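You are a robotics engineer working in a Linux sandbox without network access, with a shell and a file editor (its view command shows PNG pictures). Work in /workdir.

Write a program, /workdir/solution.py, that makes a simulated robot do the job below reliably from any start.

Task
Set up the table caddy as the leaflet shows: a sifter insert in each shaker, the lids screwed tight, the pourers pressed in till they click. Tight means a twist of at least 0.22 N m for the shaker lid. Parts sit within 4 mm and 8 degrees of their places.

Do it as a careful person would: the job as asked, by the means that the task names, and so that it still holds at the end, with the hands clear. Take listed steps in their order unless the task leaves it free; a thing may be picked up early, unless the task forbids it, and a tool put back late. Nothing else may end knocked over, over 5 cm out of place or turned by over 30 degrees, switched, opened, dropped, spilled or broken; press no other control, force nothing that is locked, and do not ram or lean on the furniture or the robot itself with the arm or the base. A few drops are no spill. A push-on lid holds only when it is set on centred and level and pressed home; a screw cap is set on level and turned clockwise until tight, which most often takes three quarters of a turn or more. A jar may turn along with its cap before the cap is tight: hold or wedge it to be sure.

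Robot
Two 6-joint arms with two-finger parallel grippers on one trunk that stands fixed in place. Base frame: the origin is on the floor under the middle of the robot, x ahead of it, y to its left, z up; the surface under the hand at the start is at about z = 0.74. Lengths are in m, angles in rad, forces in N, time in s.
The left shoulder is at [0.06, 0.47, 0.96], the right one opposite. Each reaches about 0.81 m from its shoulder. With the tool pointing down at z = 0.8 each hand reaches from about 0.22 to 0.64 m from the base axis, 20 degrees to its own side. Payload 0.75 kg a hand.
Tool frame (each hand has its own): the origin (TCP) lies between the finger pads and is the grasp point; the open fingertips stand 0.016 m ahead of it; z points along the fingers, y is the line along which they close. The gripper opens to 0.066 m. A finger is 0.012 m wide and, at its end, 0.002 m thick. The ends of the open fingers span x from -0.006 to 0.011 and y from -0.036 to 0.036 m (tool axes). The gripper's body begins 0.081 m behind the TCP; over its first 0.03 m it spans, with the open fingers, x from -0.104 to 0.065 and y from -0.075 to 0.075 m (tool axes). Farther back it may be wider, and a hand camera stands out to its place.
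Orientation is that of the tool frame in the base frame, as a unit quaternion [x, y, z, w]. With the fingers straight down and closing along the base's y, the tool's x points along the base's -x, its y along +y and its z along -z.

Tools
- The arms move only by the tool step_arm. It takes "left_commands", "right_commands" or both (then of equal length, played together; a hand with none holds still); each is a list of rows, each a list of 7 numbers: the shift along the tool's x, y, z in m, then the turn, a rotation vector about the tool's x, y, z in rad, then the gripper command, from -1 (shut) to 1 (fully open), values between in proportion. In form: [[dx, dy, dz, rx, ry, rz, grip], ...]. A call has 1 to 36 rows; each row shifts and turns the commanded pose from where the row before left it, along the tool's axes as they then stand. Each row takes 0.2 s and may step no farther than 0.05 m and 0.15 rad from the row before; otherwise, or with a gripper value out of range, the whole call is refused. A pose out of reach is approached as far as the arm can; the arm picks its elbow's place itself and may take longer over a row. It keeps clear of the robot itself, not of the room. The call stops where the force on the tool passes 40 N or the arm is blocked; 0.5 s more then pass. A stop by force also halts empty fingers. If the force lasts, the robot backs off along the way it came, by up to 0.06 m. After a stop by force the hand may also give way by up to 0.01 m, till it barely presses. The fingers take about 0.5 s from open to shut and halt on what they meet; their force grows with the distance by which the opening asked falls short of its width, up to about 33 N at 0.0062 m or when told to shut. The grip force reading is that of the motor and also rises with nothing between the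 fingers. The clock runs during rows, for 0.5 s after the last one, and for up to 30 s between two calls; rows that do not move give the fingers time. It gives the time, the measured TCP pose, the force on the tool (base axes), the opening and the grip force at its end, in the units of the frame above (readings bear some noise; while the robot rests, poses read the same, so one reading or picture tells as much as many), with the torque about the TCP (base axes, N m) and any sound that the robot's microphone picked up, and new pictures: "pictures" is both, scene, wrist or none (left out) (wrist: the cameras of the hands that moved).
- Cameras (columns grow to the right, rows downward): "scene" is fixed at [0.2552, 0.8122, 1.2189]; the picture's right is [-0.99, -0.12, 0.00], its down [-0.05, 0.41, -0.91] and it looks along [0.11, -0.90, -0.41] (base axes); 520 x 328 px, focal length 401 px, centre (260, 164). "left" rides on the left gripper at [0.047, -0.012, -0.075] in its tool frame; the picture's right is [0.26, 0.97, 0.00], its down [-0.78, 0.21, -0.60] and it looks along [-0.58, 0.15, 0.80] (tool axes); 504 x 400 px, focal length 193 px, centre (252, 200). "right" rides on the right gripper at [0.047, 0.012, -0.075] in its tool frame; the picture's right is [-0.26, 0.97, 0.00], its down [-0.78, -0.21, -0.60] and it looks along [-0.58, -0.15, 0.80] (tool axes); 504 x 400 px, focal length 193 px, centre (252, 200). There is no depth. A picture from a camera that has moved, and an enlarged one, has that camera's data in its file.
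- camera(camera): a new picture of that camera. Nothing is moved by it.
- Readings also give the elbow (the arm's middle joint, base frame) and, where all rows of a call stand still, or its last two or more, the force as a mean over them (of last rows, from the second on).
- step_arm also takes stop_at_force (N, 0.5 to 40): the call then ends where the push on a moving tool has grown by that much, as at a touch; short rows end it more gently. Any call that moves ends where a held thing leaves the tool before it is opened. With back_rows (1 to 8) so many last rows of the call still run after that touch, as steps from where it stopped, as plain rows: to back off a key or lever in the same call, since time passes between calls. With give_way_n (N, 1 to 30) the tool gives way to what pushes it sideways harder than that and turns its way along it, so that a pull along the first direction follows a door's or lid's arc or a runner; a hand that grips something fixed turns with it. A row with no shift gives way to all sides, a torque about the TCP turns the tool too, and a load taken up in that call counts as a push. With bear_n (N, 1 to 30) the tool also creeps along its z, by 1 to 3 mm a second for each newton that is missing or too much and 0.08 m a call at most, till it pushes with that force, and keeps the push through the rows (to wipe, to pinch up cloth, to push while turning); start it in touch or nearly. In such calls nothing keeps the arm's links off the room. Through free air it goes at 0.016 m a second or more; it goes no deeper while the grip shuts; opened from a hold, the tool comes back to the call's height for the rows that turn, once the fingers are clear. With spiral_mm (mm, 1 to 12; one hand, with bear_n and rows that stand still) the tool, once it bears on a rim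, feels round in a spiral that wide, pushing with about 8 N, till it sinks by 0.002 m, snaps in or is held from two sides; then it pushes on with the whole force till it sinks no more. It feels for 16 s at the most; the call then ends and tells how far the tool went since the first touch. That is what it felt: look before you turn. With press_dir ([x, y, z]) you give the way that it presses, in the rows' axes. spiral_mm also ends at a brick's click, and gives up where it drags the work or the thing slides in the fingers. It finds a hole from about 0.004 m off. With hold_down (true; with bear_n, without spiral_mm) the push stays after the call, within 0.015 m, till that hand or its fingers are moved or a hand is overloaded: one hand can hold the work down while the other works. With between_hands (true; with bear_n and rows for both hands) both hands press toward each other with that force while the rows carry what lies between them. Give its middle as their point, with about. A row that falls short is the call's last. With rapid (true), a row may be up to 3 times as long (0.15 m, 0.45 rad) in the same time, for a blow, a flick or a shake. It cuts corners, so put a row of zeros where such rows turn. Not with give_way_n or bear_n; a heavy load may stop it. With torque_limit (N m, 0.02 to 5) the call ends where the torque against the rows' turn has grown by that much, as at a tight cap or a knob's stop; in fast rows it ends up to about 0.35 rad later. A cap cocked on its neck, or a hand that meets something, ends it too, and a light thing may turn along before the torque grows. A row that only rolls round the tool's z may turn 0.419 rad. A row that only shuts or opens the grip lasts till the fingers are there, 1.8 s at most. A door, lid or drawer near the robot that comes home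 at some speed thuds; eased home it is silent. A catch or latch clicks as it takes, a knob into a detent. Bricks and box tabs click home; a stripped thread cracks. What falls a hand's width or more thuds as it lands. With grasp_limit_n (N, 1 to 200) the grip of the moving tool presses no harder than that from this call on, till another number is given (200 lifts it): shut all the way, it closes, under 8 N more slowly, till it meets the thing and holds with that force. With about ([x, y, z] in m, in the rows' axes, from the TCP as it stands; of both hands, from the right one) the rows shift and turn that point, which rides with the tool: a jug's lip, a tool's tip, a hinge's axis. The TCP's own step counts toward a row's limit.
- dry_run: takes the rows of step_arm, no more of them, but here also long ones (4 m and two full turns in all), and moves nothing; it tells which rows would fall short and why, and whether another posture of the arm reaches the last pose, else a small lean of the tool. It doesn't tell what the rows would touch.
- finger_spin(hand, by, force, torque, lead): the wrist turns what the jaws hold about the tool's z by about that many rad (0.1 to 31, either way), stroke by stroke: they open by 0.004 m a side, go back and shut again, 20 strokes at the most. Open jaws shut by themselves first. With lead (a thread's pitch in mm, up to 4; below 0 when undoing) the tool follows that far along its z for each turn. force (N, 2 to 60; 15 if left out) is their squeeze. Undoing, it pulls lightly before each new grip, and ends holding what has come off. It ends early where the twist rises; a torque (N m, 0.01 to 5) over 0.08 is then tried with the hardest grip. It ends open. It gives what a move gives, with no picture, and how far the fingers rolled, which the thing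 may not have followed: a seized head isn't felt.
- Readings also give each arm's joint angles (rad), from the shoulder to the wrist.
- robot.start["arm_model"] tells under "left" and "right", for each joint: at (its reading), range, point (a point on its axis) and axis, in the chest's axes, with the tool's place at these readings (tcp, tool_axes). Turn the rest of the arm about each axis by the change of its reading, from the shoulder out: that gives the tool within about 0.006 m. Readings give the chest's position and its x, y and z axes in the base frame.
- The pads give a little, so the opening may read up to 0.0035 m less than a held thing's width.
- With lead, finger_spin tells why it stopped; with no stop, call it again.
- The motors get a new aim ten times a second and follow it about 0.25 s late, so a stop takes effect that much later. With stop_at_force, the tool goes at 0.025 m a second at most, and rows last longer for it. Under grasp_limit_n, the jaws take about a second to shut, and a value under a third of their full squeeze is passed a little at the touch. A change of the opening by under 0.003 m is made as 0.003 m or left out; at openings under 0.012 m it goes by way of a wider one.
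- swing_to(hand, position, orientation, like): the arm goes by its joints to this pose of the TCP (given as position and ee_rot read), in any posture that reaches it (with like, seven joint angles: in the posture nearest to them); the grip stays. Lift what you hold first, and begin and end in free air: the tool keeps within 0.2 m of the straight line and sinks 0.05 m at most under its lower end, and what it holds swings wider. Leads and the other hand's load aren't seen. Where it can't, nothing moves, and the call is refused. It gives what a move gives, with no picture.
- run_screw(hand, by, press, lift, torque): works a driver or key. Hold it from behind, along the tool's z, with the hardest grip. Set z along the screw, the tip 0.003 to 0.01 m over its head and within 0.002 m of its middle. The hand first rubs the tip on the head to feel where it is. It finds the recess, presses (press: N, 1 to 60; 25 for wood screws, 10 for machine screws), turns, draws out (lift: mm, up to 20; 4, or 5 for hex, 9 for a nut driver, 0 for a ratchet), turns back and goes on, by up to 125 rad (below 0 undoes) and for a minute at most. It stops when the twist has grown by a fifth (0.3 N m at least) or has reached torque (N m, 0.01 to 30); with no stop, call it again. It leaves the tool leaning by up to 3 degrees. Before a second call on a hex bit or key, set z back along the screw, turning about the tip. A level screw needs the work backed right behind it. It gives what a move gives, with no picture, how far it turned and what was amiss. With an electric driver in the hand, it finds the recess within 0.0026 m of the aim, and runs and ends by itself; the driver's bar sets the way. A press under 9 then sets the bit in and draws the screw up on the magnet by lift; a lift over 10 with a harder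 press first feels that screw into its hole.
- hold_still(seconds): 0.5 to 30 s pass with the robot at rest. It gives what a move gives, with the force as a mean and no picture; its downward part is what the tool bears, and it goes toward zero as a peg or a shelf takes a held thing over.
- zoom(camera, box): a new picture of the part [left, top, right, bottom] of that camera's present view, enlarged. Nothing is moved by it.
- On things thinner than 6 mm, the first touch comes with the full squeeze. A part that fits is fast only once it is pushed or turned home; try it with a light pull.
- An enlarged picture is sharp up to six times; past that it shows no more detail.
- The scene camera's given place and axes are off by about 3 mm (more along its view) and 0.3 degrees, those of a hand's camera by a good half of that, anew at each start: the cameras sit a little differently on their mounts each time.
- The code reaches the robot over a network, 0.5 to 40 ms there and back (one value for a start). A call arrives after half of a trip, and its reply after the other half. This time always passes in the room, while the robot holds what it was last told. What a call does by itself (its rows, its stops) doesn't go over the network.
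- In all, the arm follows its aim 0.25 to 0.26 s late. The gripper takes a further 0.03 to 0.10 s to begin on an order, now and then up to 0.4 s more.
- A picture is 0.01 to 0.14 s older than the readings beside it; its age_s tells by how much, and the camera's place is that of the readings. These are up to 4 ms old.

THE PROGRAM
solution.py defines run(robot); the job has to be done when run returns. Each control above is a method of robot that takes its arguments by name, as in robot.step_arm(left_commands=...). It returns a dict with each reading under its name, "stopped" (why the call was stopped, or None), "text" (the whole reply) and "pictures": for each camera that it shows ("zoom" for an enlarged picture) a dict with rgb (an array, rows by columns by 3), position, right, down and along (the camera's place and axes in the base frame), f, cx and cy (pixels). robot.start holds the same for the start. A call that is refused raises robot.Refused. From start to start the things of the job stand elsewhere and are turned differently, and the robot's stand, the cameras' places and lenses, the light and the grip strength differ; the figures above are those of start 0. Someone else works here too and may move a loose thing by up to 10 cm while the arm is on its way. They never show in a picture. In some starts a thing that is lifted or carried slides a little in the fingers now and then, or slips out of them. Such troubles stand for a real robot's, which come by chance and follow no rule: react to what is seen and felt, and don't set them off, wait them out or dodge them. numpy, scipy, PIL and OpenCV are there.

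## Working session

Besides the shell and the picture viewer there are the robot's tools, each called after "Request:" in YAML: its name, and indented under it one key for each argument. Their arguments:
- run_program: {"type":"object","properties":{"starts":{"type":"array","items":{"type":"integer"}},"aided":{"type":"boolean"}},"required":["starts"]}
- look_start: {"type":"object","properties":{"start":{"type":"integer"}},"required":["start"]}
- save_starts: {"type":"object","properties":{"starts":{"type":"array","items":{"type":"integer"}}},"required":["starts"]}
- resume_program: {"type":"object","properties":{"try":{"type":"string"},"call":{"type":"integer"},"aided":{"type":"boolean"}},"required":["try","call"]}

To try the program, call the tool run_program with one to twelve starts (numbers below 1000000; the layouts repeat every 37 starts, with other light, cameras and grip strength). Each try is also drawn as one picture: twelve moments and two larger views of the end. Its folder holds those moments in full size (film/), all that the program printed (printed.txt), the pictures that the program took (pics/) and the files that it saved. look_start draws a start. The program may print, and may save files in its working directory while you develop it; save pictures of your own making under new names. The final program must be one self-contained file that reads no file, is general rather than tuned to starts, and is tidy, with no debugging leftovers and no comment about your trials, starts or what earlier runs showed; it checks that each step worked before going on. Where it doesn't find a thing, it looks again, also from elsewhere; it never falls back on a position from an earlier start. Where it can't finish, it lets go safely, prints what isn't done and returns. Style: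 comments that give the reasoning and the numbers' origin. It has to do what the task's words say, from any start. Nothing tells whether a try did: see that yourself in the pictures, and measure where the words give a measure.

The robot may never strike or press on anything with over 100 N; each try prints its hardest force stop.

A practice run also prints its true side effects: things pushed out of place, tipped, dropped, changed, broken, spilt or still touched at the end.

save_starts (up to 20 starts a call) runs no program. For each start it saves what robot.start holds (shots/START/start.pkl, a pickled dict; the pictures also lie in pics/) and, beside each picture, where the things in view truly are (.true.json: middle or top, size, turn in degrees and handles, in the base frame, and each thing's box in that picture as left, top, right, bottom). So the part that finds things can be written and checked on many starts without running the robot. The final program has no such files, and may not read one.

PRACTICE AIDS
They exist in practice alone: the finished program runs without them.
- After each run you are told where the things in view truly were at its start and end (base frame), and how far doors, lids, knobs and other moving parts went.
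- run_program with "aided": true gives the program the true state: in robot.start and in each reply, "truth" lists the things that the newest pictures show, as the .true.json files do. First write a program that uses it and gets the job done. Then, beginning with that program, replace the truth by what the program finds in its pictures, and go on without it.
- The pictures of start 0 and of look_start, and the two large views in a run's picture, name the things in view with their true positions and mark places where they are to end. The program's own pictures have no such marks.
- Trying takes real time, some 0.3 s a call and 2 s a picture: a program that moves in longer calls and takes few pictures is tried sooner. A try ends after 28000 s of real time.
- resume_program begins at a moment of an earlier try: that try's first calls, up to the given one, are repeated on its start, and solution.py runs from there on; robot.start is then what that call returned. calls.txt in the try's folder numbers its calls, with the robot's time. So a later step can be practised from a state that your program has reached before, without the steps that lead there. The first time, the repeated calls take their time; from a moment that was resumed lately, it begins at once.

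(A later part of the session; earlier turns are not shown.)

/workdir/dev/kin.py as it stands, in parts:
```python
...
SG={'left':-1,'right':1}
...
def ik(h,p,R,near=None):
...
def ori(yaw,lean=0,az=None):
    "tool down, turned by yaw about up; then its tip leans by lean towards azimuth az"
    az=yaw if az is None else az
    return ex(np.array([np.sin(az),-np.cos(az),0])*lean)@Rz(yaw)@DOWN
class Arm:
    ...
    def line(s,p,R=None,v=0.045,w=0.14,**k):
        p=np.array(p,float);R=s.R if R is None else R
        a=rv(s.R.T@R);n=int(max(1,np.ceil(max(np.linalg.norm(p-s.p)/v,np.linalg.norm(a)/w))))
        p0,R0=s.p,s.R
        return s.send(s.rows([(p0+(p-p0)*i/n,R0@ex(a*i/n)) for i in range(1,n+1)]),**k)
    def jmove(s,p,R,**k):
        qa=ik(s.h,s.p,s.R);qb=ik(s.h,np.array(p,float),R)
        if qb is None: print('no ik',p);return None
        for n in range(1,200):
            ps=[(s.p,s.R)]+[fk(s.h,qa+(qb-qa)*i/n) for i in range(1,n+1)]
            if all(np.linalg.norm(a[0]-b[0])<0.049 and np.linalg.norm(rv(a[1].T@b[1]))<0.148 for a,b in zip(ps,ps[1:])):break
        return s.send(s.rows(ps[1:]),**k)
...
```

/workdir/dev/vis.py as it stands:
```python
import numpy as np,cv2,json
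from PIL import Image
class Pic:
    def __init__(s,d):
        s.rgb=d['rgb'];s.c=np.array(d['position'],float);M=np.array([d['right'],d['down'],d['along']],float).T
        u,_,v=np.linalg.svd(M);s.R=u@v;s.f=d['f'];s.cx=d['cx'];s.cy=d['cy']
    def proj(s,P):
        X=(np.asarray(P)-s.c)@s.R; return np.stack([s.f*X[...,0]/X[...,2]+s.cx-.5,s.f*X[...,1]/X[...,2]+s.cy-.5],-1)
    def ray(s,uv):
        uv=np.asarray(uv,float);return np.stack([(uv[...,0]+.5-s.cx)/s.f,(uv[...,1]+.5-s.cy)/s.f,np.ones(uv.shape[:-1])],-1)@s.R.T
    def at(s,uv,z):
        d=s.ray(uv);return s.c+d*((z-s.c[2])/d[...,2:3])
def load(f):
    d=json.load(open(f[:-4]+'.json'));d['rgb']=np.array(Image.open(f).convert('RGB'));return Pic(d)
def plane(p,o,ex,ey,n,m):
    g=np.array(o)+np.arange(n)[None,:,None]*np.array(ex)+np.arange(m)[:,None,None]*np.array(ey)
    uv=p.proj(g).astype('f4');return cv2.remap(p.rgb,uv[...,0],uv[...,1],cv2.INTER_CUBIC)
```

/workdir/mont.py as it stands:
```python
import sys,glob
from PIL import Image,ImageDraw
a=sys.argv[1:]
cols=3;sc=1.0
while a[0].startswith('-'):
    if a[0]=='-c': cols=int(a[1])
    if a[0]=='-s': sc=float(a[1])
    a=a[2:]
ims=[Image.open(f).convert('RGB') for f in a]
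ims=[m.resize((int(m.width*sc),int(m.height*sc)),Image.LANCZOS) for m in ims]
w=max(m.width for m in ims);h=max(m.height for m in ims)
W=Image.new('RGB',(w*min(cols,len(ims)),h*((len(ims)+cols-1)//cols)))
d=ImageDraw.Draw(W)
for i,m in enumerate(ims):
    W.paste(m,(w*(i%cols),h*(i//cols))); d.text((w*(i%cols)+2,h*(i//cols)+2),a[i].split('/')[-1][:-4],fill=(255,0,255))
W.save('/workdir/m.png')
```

Request:
run_program:
  starts: [0]

```text
start 0: the program ran to its end; ended at 29 s after 35 calls; force stops 0; side effects: none; picture: runs/009_start0/film.png
truly, at the start (base frame, m): wooden caddy block middle [0.475, -0.07, 0.768], turned -90.0 degrees; chilli flakes shaker middle [0.545, 0.257, 0.793], turned -90.0 degrees; sifter insert middle [0.465, 0.257, 0.76], turned -90.0 degrees; oregano shaker middle [0.545, 0.121, 0.793], turned -90.0 degrees; sifter insert middle [0.481, 0.107, 0.76], turned 2.0 degrees; hard cheese shaker middle [0.369, 0.124, 0.793], turned -110.0 degrees; sifter insert middle [0.309, 0.238, 0.76], turned 98.0 degrees; salt shaker middle [0.469, 0.314, 0.793], turned 168.0 degrees; sifter insert middle [0.604, 0.26, 0.76], turned 99.0 degrees; olive oil cruet middle [0.603, -0.369, 0.815], turned 180.0 degrees; chilli oil cruet middle [0.56, -0.596, 0.762], turned -91.0 degrees; vinegar cruet middle [0.553, -0.289, 0.815], turned 76.0 degrees; toothpick pot middle [0.508, -0.273, 0.787], turned -31.0 degrees; table card middle [0.453, -0.4, 0.808], turned -90.0 degrees; shaker lid middle [0.296, 0.118, 0.764], turned -103.0 degrees; shaker lid middle [0.276, -0.026, 0.76], turned 131.0 degrees
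truly, at the end (base frame, m): wooden caddy block middle [0.475, -0.07, 0.768], turned -90.0 degrees; chilli flakes shaker middle [0.545, 0.257, 0.793], turned -90.0 degrees; sifter insert middle [0.465, 0.257, 0.76], turned -90.0 degrees; oregano shaker middle [0.545, 0.121, 0.793], turned -90.0 degrees; sifter insert middle [0.481, 0.107, 0.76], turned 2.0 degrees; hard cheese shaker middle [0.369, 0.124, 0.793], turned -110.0 degrees; sifter insert middle [0.309, 0.238, 0.76], turned 98.0 degrees; salt shaker middle [0.469, 0.314, 0.793], turned 168.0 degrees; sifter insert middle [0.604, 0.26, 0.76], turned 99.0 degrees; olive oil cruet middle [0.603, -0.369, 0.815], turned 180.0 degrees; chilli oil cruet middle [0.56, -0.596, 0.762], turned -91.0 degrees; vinegar cruet middle [0.553, -0.289, 0.815], turned 76.0 degrees; toothpick pot middle [0.508, -0.273, 0.787], turned -31.0 degrees; table card middle [0.453, -0.4, 0.808], turned -90.0 degrees; shaker lid middle [0.296, 0.118, 0.764], turned -103.0 degrees; shaker lid middle [0.276, -0.026, 0.76], turned 131.0 degrees
```

```bash
cd /workdir; python3 - <<'E'
import glob
from PIL import Image
fs=sorted(glob.glob('runs/009_start0/pics/*zoom.png'))
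W=Image.new('RGB',(504*3,400*4))
for i,f in enumerate(fs): W.paste(Image.open(f).rotate(180),(504*(i%3),400*(i//3)))
W.save('m.png');print(fs)
E
```

```text
['runs/009_start0/pics/006_zoom.png', 'runs/009_start0/pics/007_zoom.png', 'runs/009_start0/pics/008_zoom.png', 'runs/009_start0/pics/009_zoom.png', 'runs/009_start0/pics/010_zoom.png', 'runs/009_start0/pics/011_zoom.png', 'runs/009_start0/pics/017_zoom.png', 'runs/009_start0/pics/018_zoom.png', 'runs/009_start0/pics/023_zoom.png', 'runs/009_start0/pics/031_zoom.png', 'runs/009_start0/pics/038_zoom.png', 'runs/009_start0/pics/039_zoom.png']
```

View /workdir/m.png

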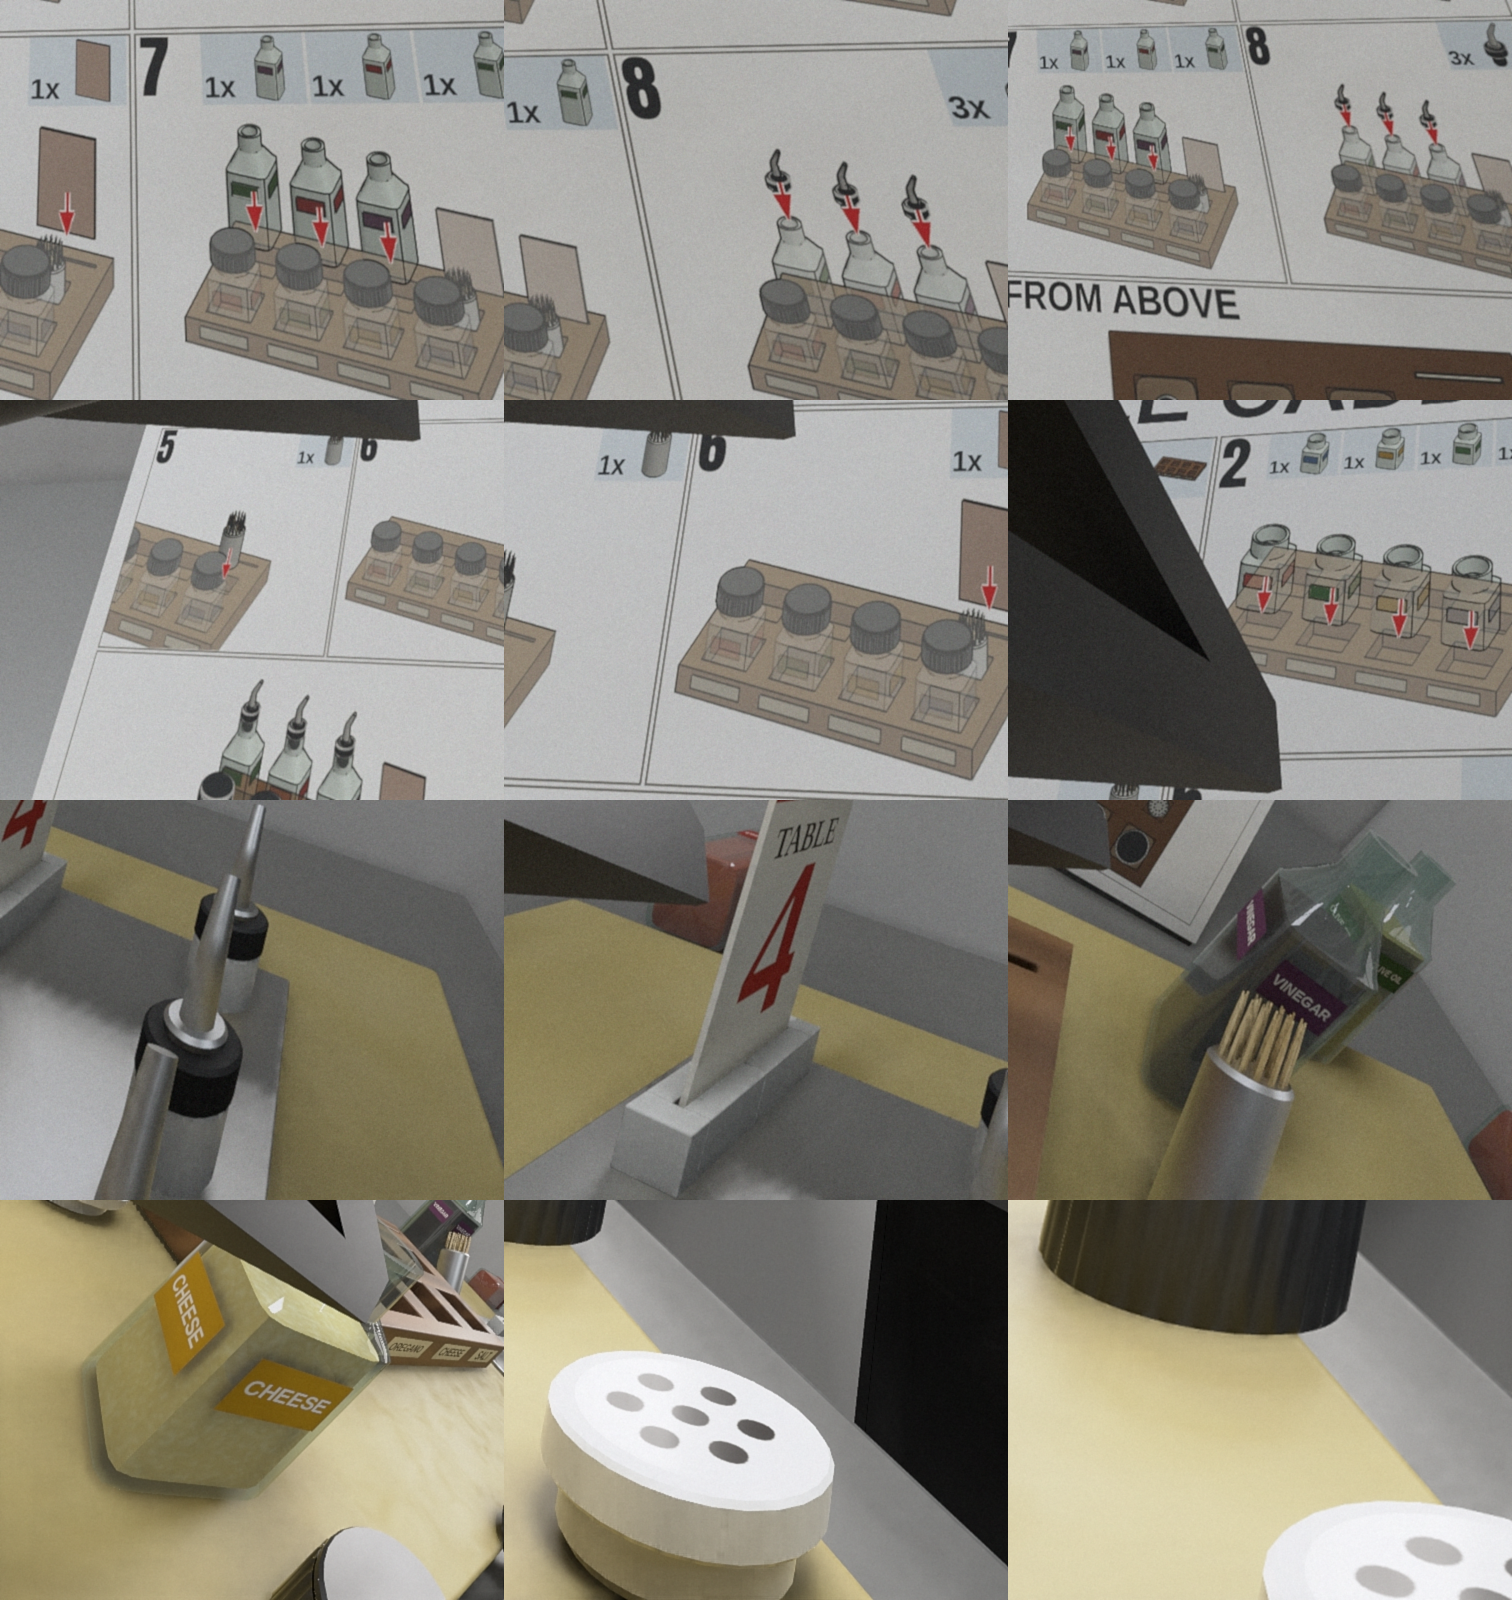

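```bash
cd /workdir
python3 - <<'E'
import json,numpy as np
from PIL import Image,ImageDraw
tiles=[]
for s in range(37):
    L=[json.load(open(f'shots/{s}/pics/000_{c}.true.json'))['things'] for c in ['scene','left','right']]
    for i,t in enumerate(L[0]):
        if t['tilt']>3 and ('shaker' in t['name'] and 'lid' not in t['name'] or 'cruet' in t['name'] or 'pot' in t['name']):
            c=t['centre'];d=min(np.hypot(c[0]-.06,c[1]-.47*k) for k in(1,-1))
            az=np.degrees(np.arctan2(c[1]-.47*np.sign(c[1]),c[0]-.06))
            print(s,t['name'][:14],c,'yaw',t['yaw'],'tilt',t['tilt'],'d %.2f az %d'%(d,az))
E
```

```text
0 chilli oil cru [0.56, -0.596, 0.762] yaw -91.0 tilt 90 d 0.52 az -14
0 toothpick pot [0.508, -0.273, 0.787] yaw -31.0 tilt 31 d 0.49 az 23
2 salt shaker [0.653, 0.261, 0.762] yaw 0.0 tilt 90 d 0.63 az -19
3 olive oil crue [0.47, -0.55, 0.768] yaw -179.0 tilt 90 d 0.42 az -11
3 vinegar cruet [0.799, -0.312, 0.762] yaw 2.0 tilt 90 d 0.76 az 12
4 chilli oil cru [0.697, -0.235, 0.762] yaw -76.0 tilt 90 d 0.68 az 20
6 hard cheese sh [0.671, 0.304, 0.768] yaw 93.0 tilt 90 d 0.63 az -15
7 salt shaker [0.755, 0.261, 0.762] yaw -177.0 tilt 90 d 0.73 az -16
7 chilli oil cru [0.695, -0.546, 0.768] yaw 179.0 tilt 90 d 0.64 az -6
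8 salt shaker [0.725, 0.394, 0.762] yaw 3.0 tilt 90 d 0.67 az -6
8 chilli oil cru [0.444, -0.543, 0.768] yaw -180.0 tilt 90 d 0.39 az -10
8 toothpick pot [0.626, -0.513, 0.755] yaw 0.0 tilt 90 d 0.57 az -4
9 salt shaker [0.667, 0.247, 0.762] yaw 72.0 tilt 90 d 0.65 az -20
9 chilli oil cru [0.693, -0.369, 0.762] yaw -6.0 tilt 90 d 0.64 az 9
11 toothpick pot [0.459, -0.56, 0.755] yaw 11.0 tilt 90 d 0.41 az -12
14 olive oil crue [0.593, -0.669, 0.762] yaw 129.0 tilt 90 d 0.57 az -20
15 olive oil crue [0.697, -0.329, 0.762] yaw 84.0 tilt 90 d 0.65 az 12
16 chilli oil cru [0.714, -0.27, 0.762] yaw 101.0 tilt 90 d 0.68 az 17
20 vinegar cruet [0.662, -0.564, 0.762] yaw -178.0 tilt 90 d 0.61 az -8
20 toothpick pot [0.444, -0.513, 0.755] yaw 1.0 tilt 90 d 0.39 az -6
21 hard cheese sh [0.677, 0.319, 0.762] yaw -106.0 tilt 90 d 0.64 az -13
22 chilli oil cru [0.584, -0.56, 0.762] yaw 67.0 tilt 90 d 0.53 az -9
24 olive oil crue [0.444, -0.568, 0.762] yaw 66.0 tilt 90 d 0.40 az -14
24 vinegar cruet [0.754, -0.373, 0.762] yaw -95.0 tilt 90 d 0.70 az 7
25 hard cheese sh [0.665, 0.374, 0.768] yaw -87.0 tilt 90 d 0.61 az -9
25 vinegar cruet [0.531, -0.561, 0.762] yaw -166.0 tilt 90 d 0.48 az -10
26 hard cheese sh [0.662, 0.273, 0.762] yaw 11.0 tilt 90 d 0.63 az -18
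27 olive oil crue [0.485, -0.598, 0.768] yaw 179.0 tilt 90 d 0.44 az -16
27 toothpick pot [0.699, -0.395, 0.755] yaw 87.0 tilt 90 d 0.64 az 6
28 chilli oil cru [0.756, -0.356, 0.762] yaw -46.0 tilt 90 d 0.71 az 9
28 vinegar cruet [0.556, -0.659, 0.762] yaw 144.0 tilt 90 d 0.53 az -20
28 toothpick pot [0.701, -0.503, 0.755] yaw -94.0 tilt 90 d 0.64 az -2
29 vinegar cruet [0.699, -0.338, 0.762] yaw -84.0 tilt 90 d 0.65 az 11
31 hard cheese sh [0.684, 0.136, 0.762] yaw -131.0 tilt 90 d 0.71 az -28
31 olive oil crue [0.702, -0.505, 0.762] yaw -85.0 tilt 90 d 0.64 az -3
34 hard cheese sh [0.664, 0.303, 0.762] yaw -100.0 tilt 90 d 0.63 az -15
34 chilli oil cru [0.701, -0.433, 0.762] yaw -78.0 tilt 90 d 0.64 az 3
35 vinegar cruet [0.704, -0.316, 0.762] yaw -156.0 tilt 90 d 0.66 az 13
35 toothpick pot [0.529, -0.24, 0.769] yaw 96.0 tilt 90 d 0.52 az 26
36 olive oil crue [0.371, -0.56, 0.762] yaw -144.0 tilt 90 d 0.32 az -16
36 chilli oil cru [0.706, -0.5, 0.762] yaw 114.0 tilt 90 d 0.65 az -2
```

```bash
cd /workdir; cat > solution.py <<'E'
import sys,time,pickle
sys.path.insert(0,'/workdir/dev')
from kin import *
from vis import *
SURVEY=[(.33,.16,1.05,0,0,0),(.35,.50,1.05,0,0,0),(.50,.55,1.03,0,.15,0),(.56,.33,1.03,0,.3,0),(.48,.15,1.02,0,.15,.5),
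 (.42,.10,.99,1.3,.25,1.5),(.47,.08,.98,2.5,.45,.5),(.44,.12,.99,-.7,.2,.8),(.46,.32,1.03,-1.4,0,0),(.33,.05,.98,.4,.4,0.3)]
def sp(h,v):
    s=SG[h];x,y,z,yaw,l,az=v
    return np.array([x,-s*y-(.0 if h=='right' or y<.3 else .08),z]),ori(s*yaw,l,s*az)
def run(robot):
    A={h:Arm(robot,h) for h in SG};log=[]
    A['left'].jmove([0.25,0.5,1.08],ori(0))
    for h in('right','left'):
        a=A[h]
        for v in SURVEY:
            r=a.jmove(*sp(h,v));pic=robot.camera(camera=h)['pictures'][h]
            log.append((h,a.p,a.R,{k:v for k,v in r.items() if k!='pictures'},pic))
        for g in(.5,0,-1):
            a.grip=g;r=a.line(a.p);r=a.line(a.p);pic=robot.camera(camera=h)['pictures'][h]
            log.append((h,a.p,a.R,{k:v for k,v in r.items() if k!='pictures'},pic))
        a.jmove([0.25,-0.5*SG[h],1.08],ori(0))
    log.append(('scene',None,None,None,robot.camera(camera='scene')['pictures']['scene']))
    pickle.dump(log,open('log.pkl','wb'))
E
python3 -c "
from solution import *
np.set_printoptions(precision=2,suppress=True)
for h in SG:
  for v in SURVEY: print(ik(h,*sp(h,v)))
"
```

```text
[-0.85  0.17  1.38  0.    1.59 -0.85]
[-0.17 -0.21  1.84  0.    1.52 -0.17]
[ 0.    0.17  1.46 -0.    1.36  0.  ]
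[-0.46  0.49  1.    0.13  1.38 -0.47]
[-0.66  0.51  0.97  0.02  1.51 -0.66]
[-0.73  0.43  1.22 -0.18  1.31  0.6 ]
[-0.81  0.45  1.26  0.16  1.    1.64]
[-0.74  0.42  1.23 -0.01  1.29 -1.44]
[-0.52  0.36  1.18  0.    1.6  -1.92]
[-1.11  0.31  1.47  0.32  1.1  -0.82]
[0.85 0.17 1.38 0.   1.59 0.85]
[-0.1  -0.22  1.85  0.    1.52 -0.1 ]
[-0.19  0.2   1.42  0.03  1.37 -0.2 ]
[ 0.31  0.36  1.2  -0.09  1.29  0.32]
[ 0.66  0.51  0.97 -0.02  1.51  0.66]
[ 0.73  0.43  1.22  0.18  1.31 -0.6 ]
[ 0.81  0.45  1.26 -0.16  1.   -1.64]
[0.74 0.42 1.23 0.01 1.29 1.44]
[0.36 0.23 1.37 0.   1.54 1.76]
[ 1.11  0.31  1.47 -0.32  1.1   0.82]
```

Request:
run_program:
  starts: [3]

```text
start 3: the program ran to its end; ended at 66 s after 62 calls; force stops 0; side effects: none; picture: runs/010_start3/film.png
truly, at the start (base frame, m): wooden caddy block middle [0.558, -0.014, 0.768], turned -89.0 degrees; chilli flakes shaker middle [0.622, 0.314, 0.793], turned -89.0 degrees; sifter insert middle [0.542, 0.313, 0.76], turned -89.0 degrees; oregano shaker middle [0.625, 0.178, 0.793], turned -89.0 degrees; sifter insert middle [0.545, 0.177, 0.76], turned -89.0 degrees; hard cheese shaker middle [0.402, 0.206, 0.793], turned -89.0 degrees; sifter insert middle [0.691, 0.261, 0.754], turned -15.0 degrees; salt shaker middle [0.399, 0.312, 0.793], turned -143.0 degrees; sifter insert middle [0.427, 0.149, 0.76], turned 77.0 degrees; olive oil cruet middle [0.47, -0.55, 0.768], turned -179.0 degrees; chilli oil cruet middle [0.376, -0.256, 0.815], turned 162.0 degrees; vinegar cruet middle [0.799, -0.312, 0.762], turned 2.0 degrees; toothpick pot middle [0.663, -0.399, 0.785], turned -126.0 degrees; table card middle [0.541, -0.344, 0.808], turned -89.0 degrees; shaker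 lid middle [0.383, 0.073, 0.764], turned -166.0 degrees; shaker lid middle [0.48, 0.241, 0.764], turned -48.0 degrees
truly, at the end (base frame, m): wooden caddy block middle [0.558, -0.014, 0.768], turned -89.0 degrees; chilli flakes shaker middle [0.622, 0.314, 0.793], turned -89.0 degrees; sifter insert middle [0.542, 0.313, 0.76], turned -89.0 degrees; oregano shaker middle [0.625, 0.178, 0.793], turned -89.0 degrees; sifter insert middle [0.545, 0.177, 0.76], turned -89.0 degrees; hard cheese shaker middle [0.402, 0.206, 0.793], turned -89.0 degrees; sifter insert middle [0.691, 0.261, 0.754], turned -15.0 degrees; salt shaker middle [0.399, 0.312, 0.793], turned -143.0 degrees; sifter insert middle [0.427, 0.149, 0.76], turned 77.0 degrees; olive oil cruet middle [0.47, -0.55, 0.768], turned -179.0 degrees; chilli oil cruet middle [0.376, -0.256, 0.815], turned 162.0 degrees; vinegar cruet middle [0.799, -0.312, 0.762], turned 2.0 degrees; toothpick pot middle [0.663, -0.399, 0.785], turned -126.0 degrees; table card middle [0.541, -0.344, 0.808], turned -89.0 degrees; shaker lid middle [0.383, 0.073, 0.764], turned -166.0 degrees; shaker lid middle [0.48, 0.241, 0.764], turned -48.0 degrees
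```

```bash
cd /workdir; python3 mont.py -c 5 -s 0.64 $(ls runs/010_start3/pics/*.png | tail -n +4| sed -n '1,20p;23,27p')
```

```text
(no output)
```

View /workdir/m.png

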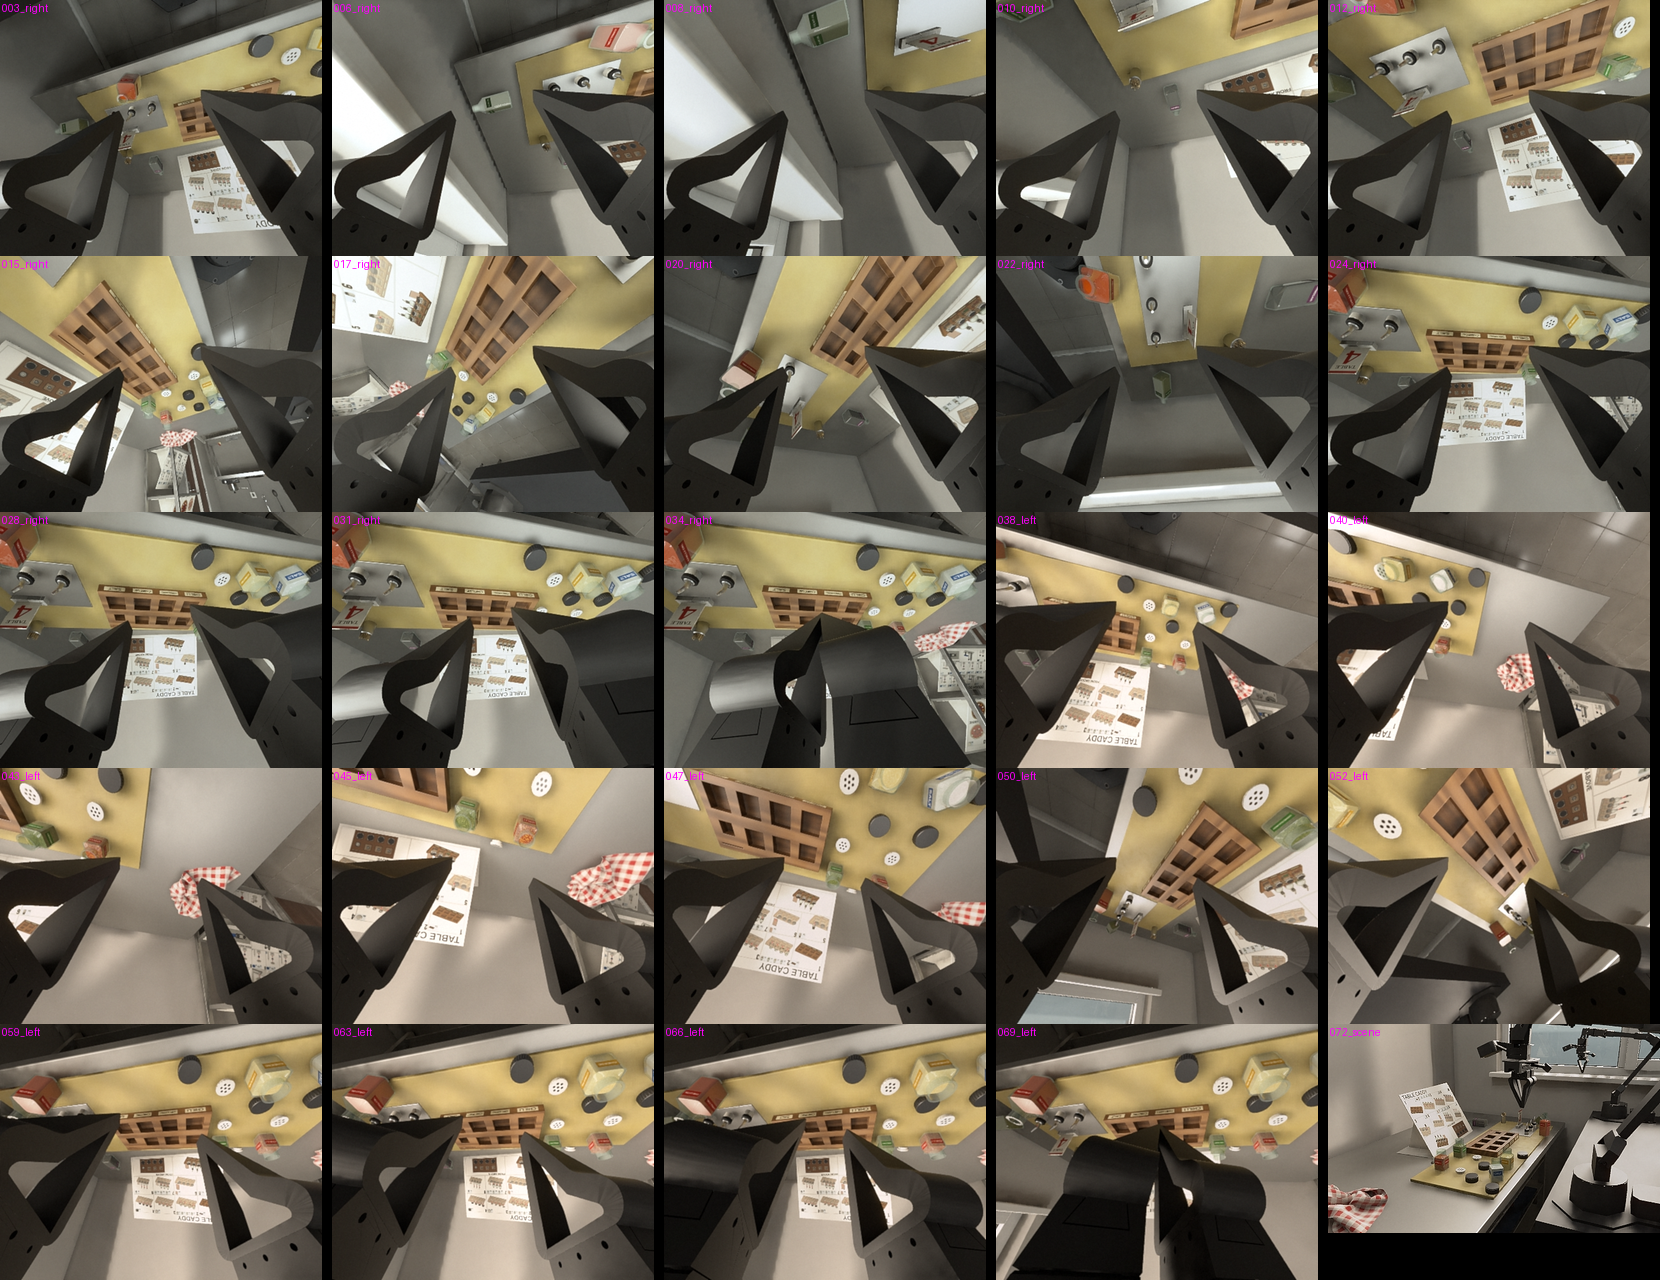

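```bash
cd /workdir; cat > solution.py <<'E'
import sys,time,pickle
sys.path.insert(0,'/workdir/dev')
from kin import *
from vis import *
SURVEY=[(.46,.32,1.03,-1.4,0,0),(.44,.12,.99,-.7,.2,.8),(.33,.16,1.05,0,0,0),(.36,.50,1.05,0,0,0),(.52,.53,1.03,0,.15,0),(.58,.33,1.02,0,.2,0),(.48,.15,1.02,0,.15,.5),
 (.33,.05,.98,.4,.4,0.3),(.42,.10,.99,1.3,.25,1.5),(.47,.08,.98,2.5,.45,.5),(.63,.33,1.0,2.8,.3,.2)]
def sp(h,v):
    s=SG[h];x,y,z,yaw,l,az=v
    return np.array([x,-s*y-(.0 if h=='right' or y<.3 else .08),z]),ori(s*yaw,l,s*az)
def run(robot):
    A={h:Arm(robot,h) for h in SG};log=[]
    A['left'].jmove([0.25,0.5,1.08],ori(0))
    for h in('right','left'):
        a=A[h]
        for v in SURVEY:
            r=a.jmove(*sp(h,v));pic=robot.camera(camera=h)['pictures'][h]
            log.append((h,a.p,a.R,{k:v for k,v in r.items() if k!='pictures'},pic))
        a.jmove([0.25,-0.5*SG[h],1.08],ori(0))
    log.append(('scene',None,None,None,robot.camera(camera='scene')['pictures']['scene']))
    pickle.dump(log,open('log.pkl','wb'))
E
python3 -c "
from solution import *
print([ik(h,*sp(h,v)) is None for h in SG for v in SURVEY])
"; df -h /workdir | tail -1
```

```text
[False, False, False, False, False, False, False, False, False, False, False, False, False, False, False, False, False, False, False, False, False, False]
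/dev/vda        252G  2.1G   80G   3% /
```

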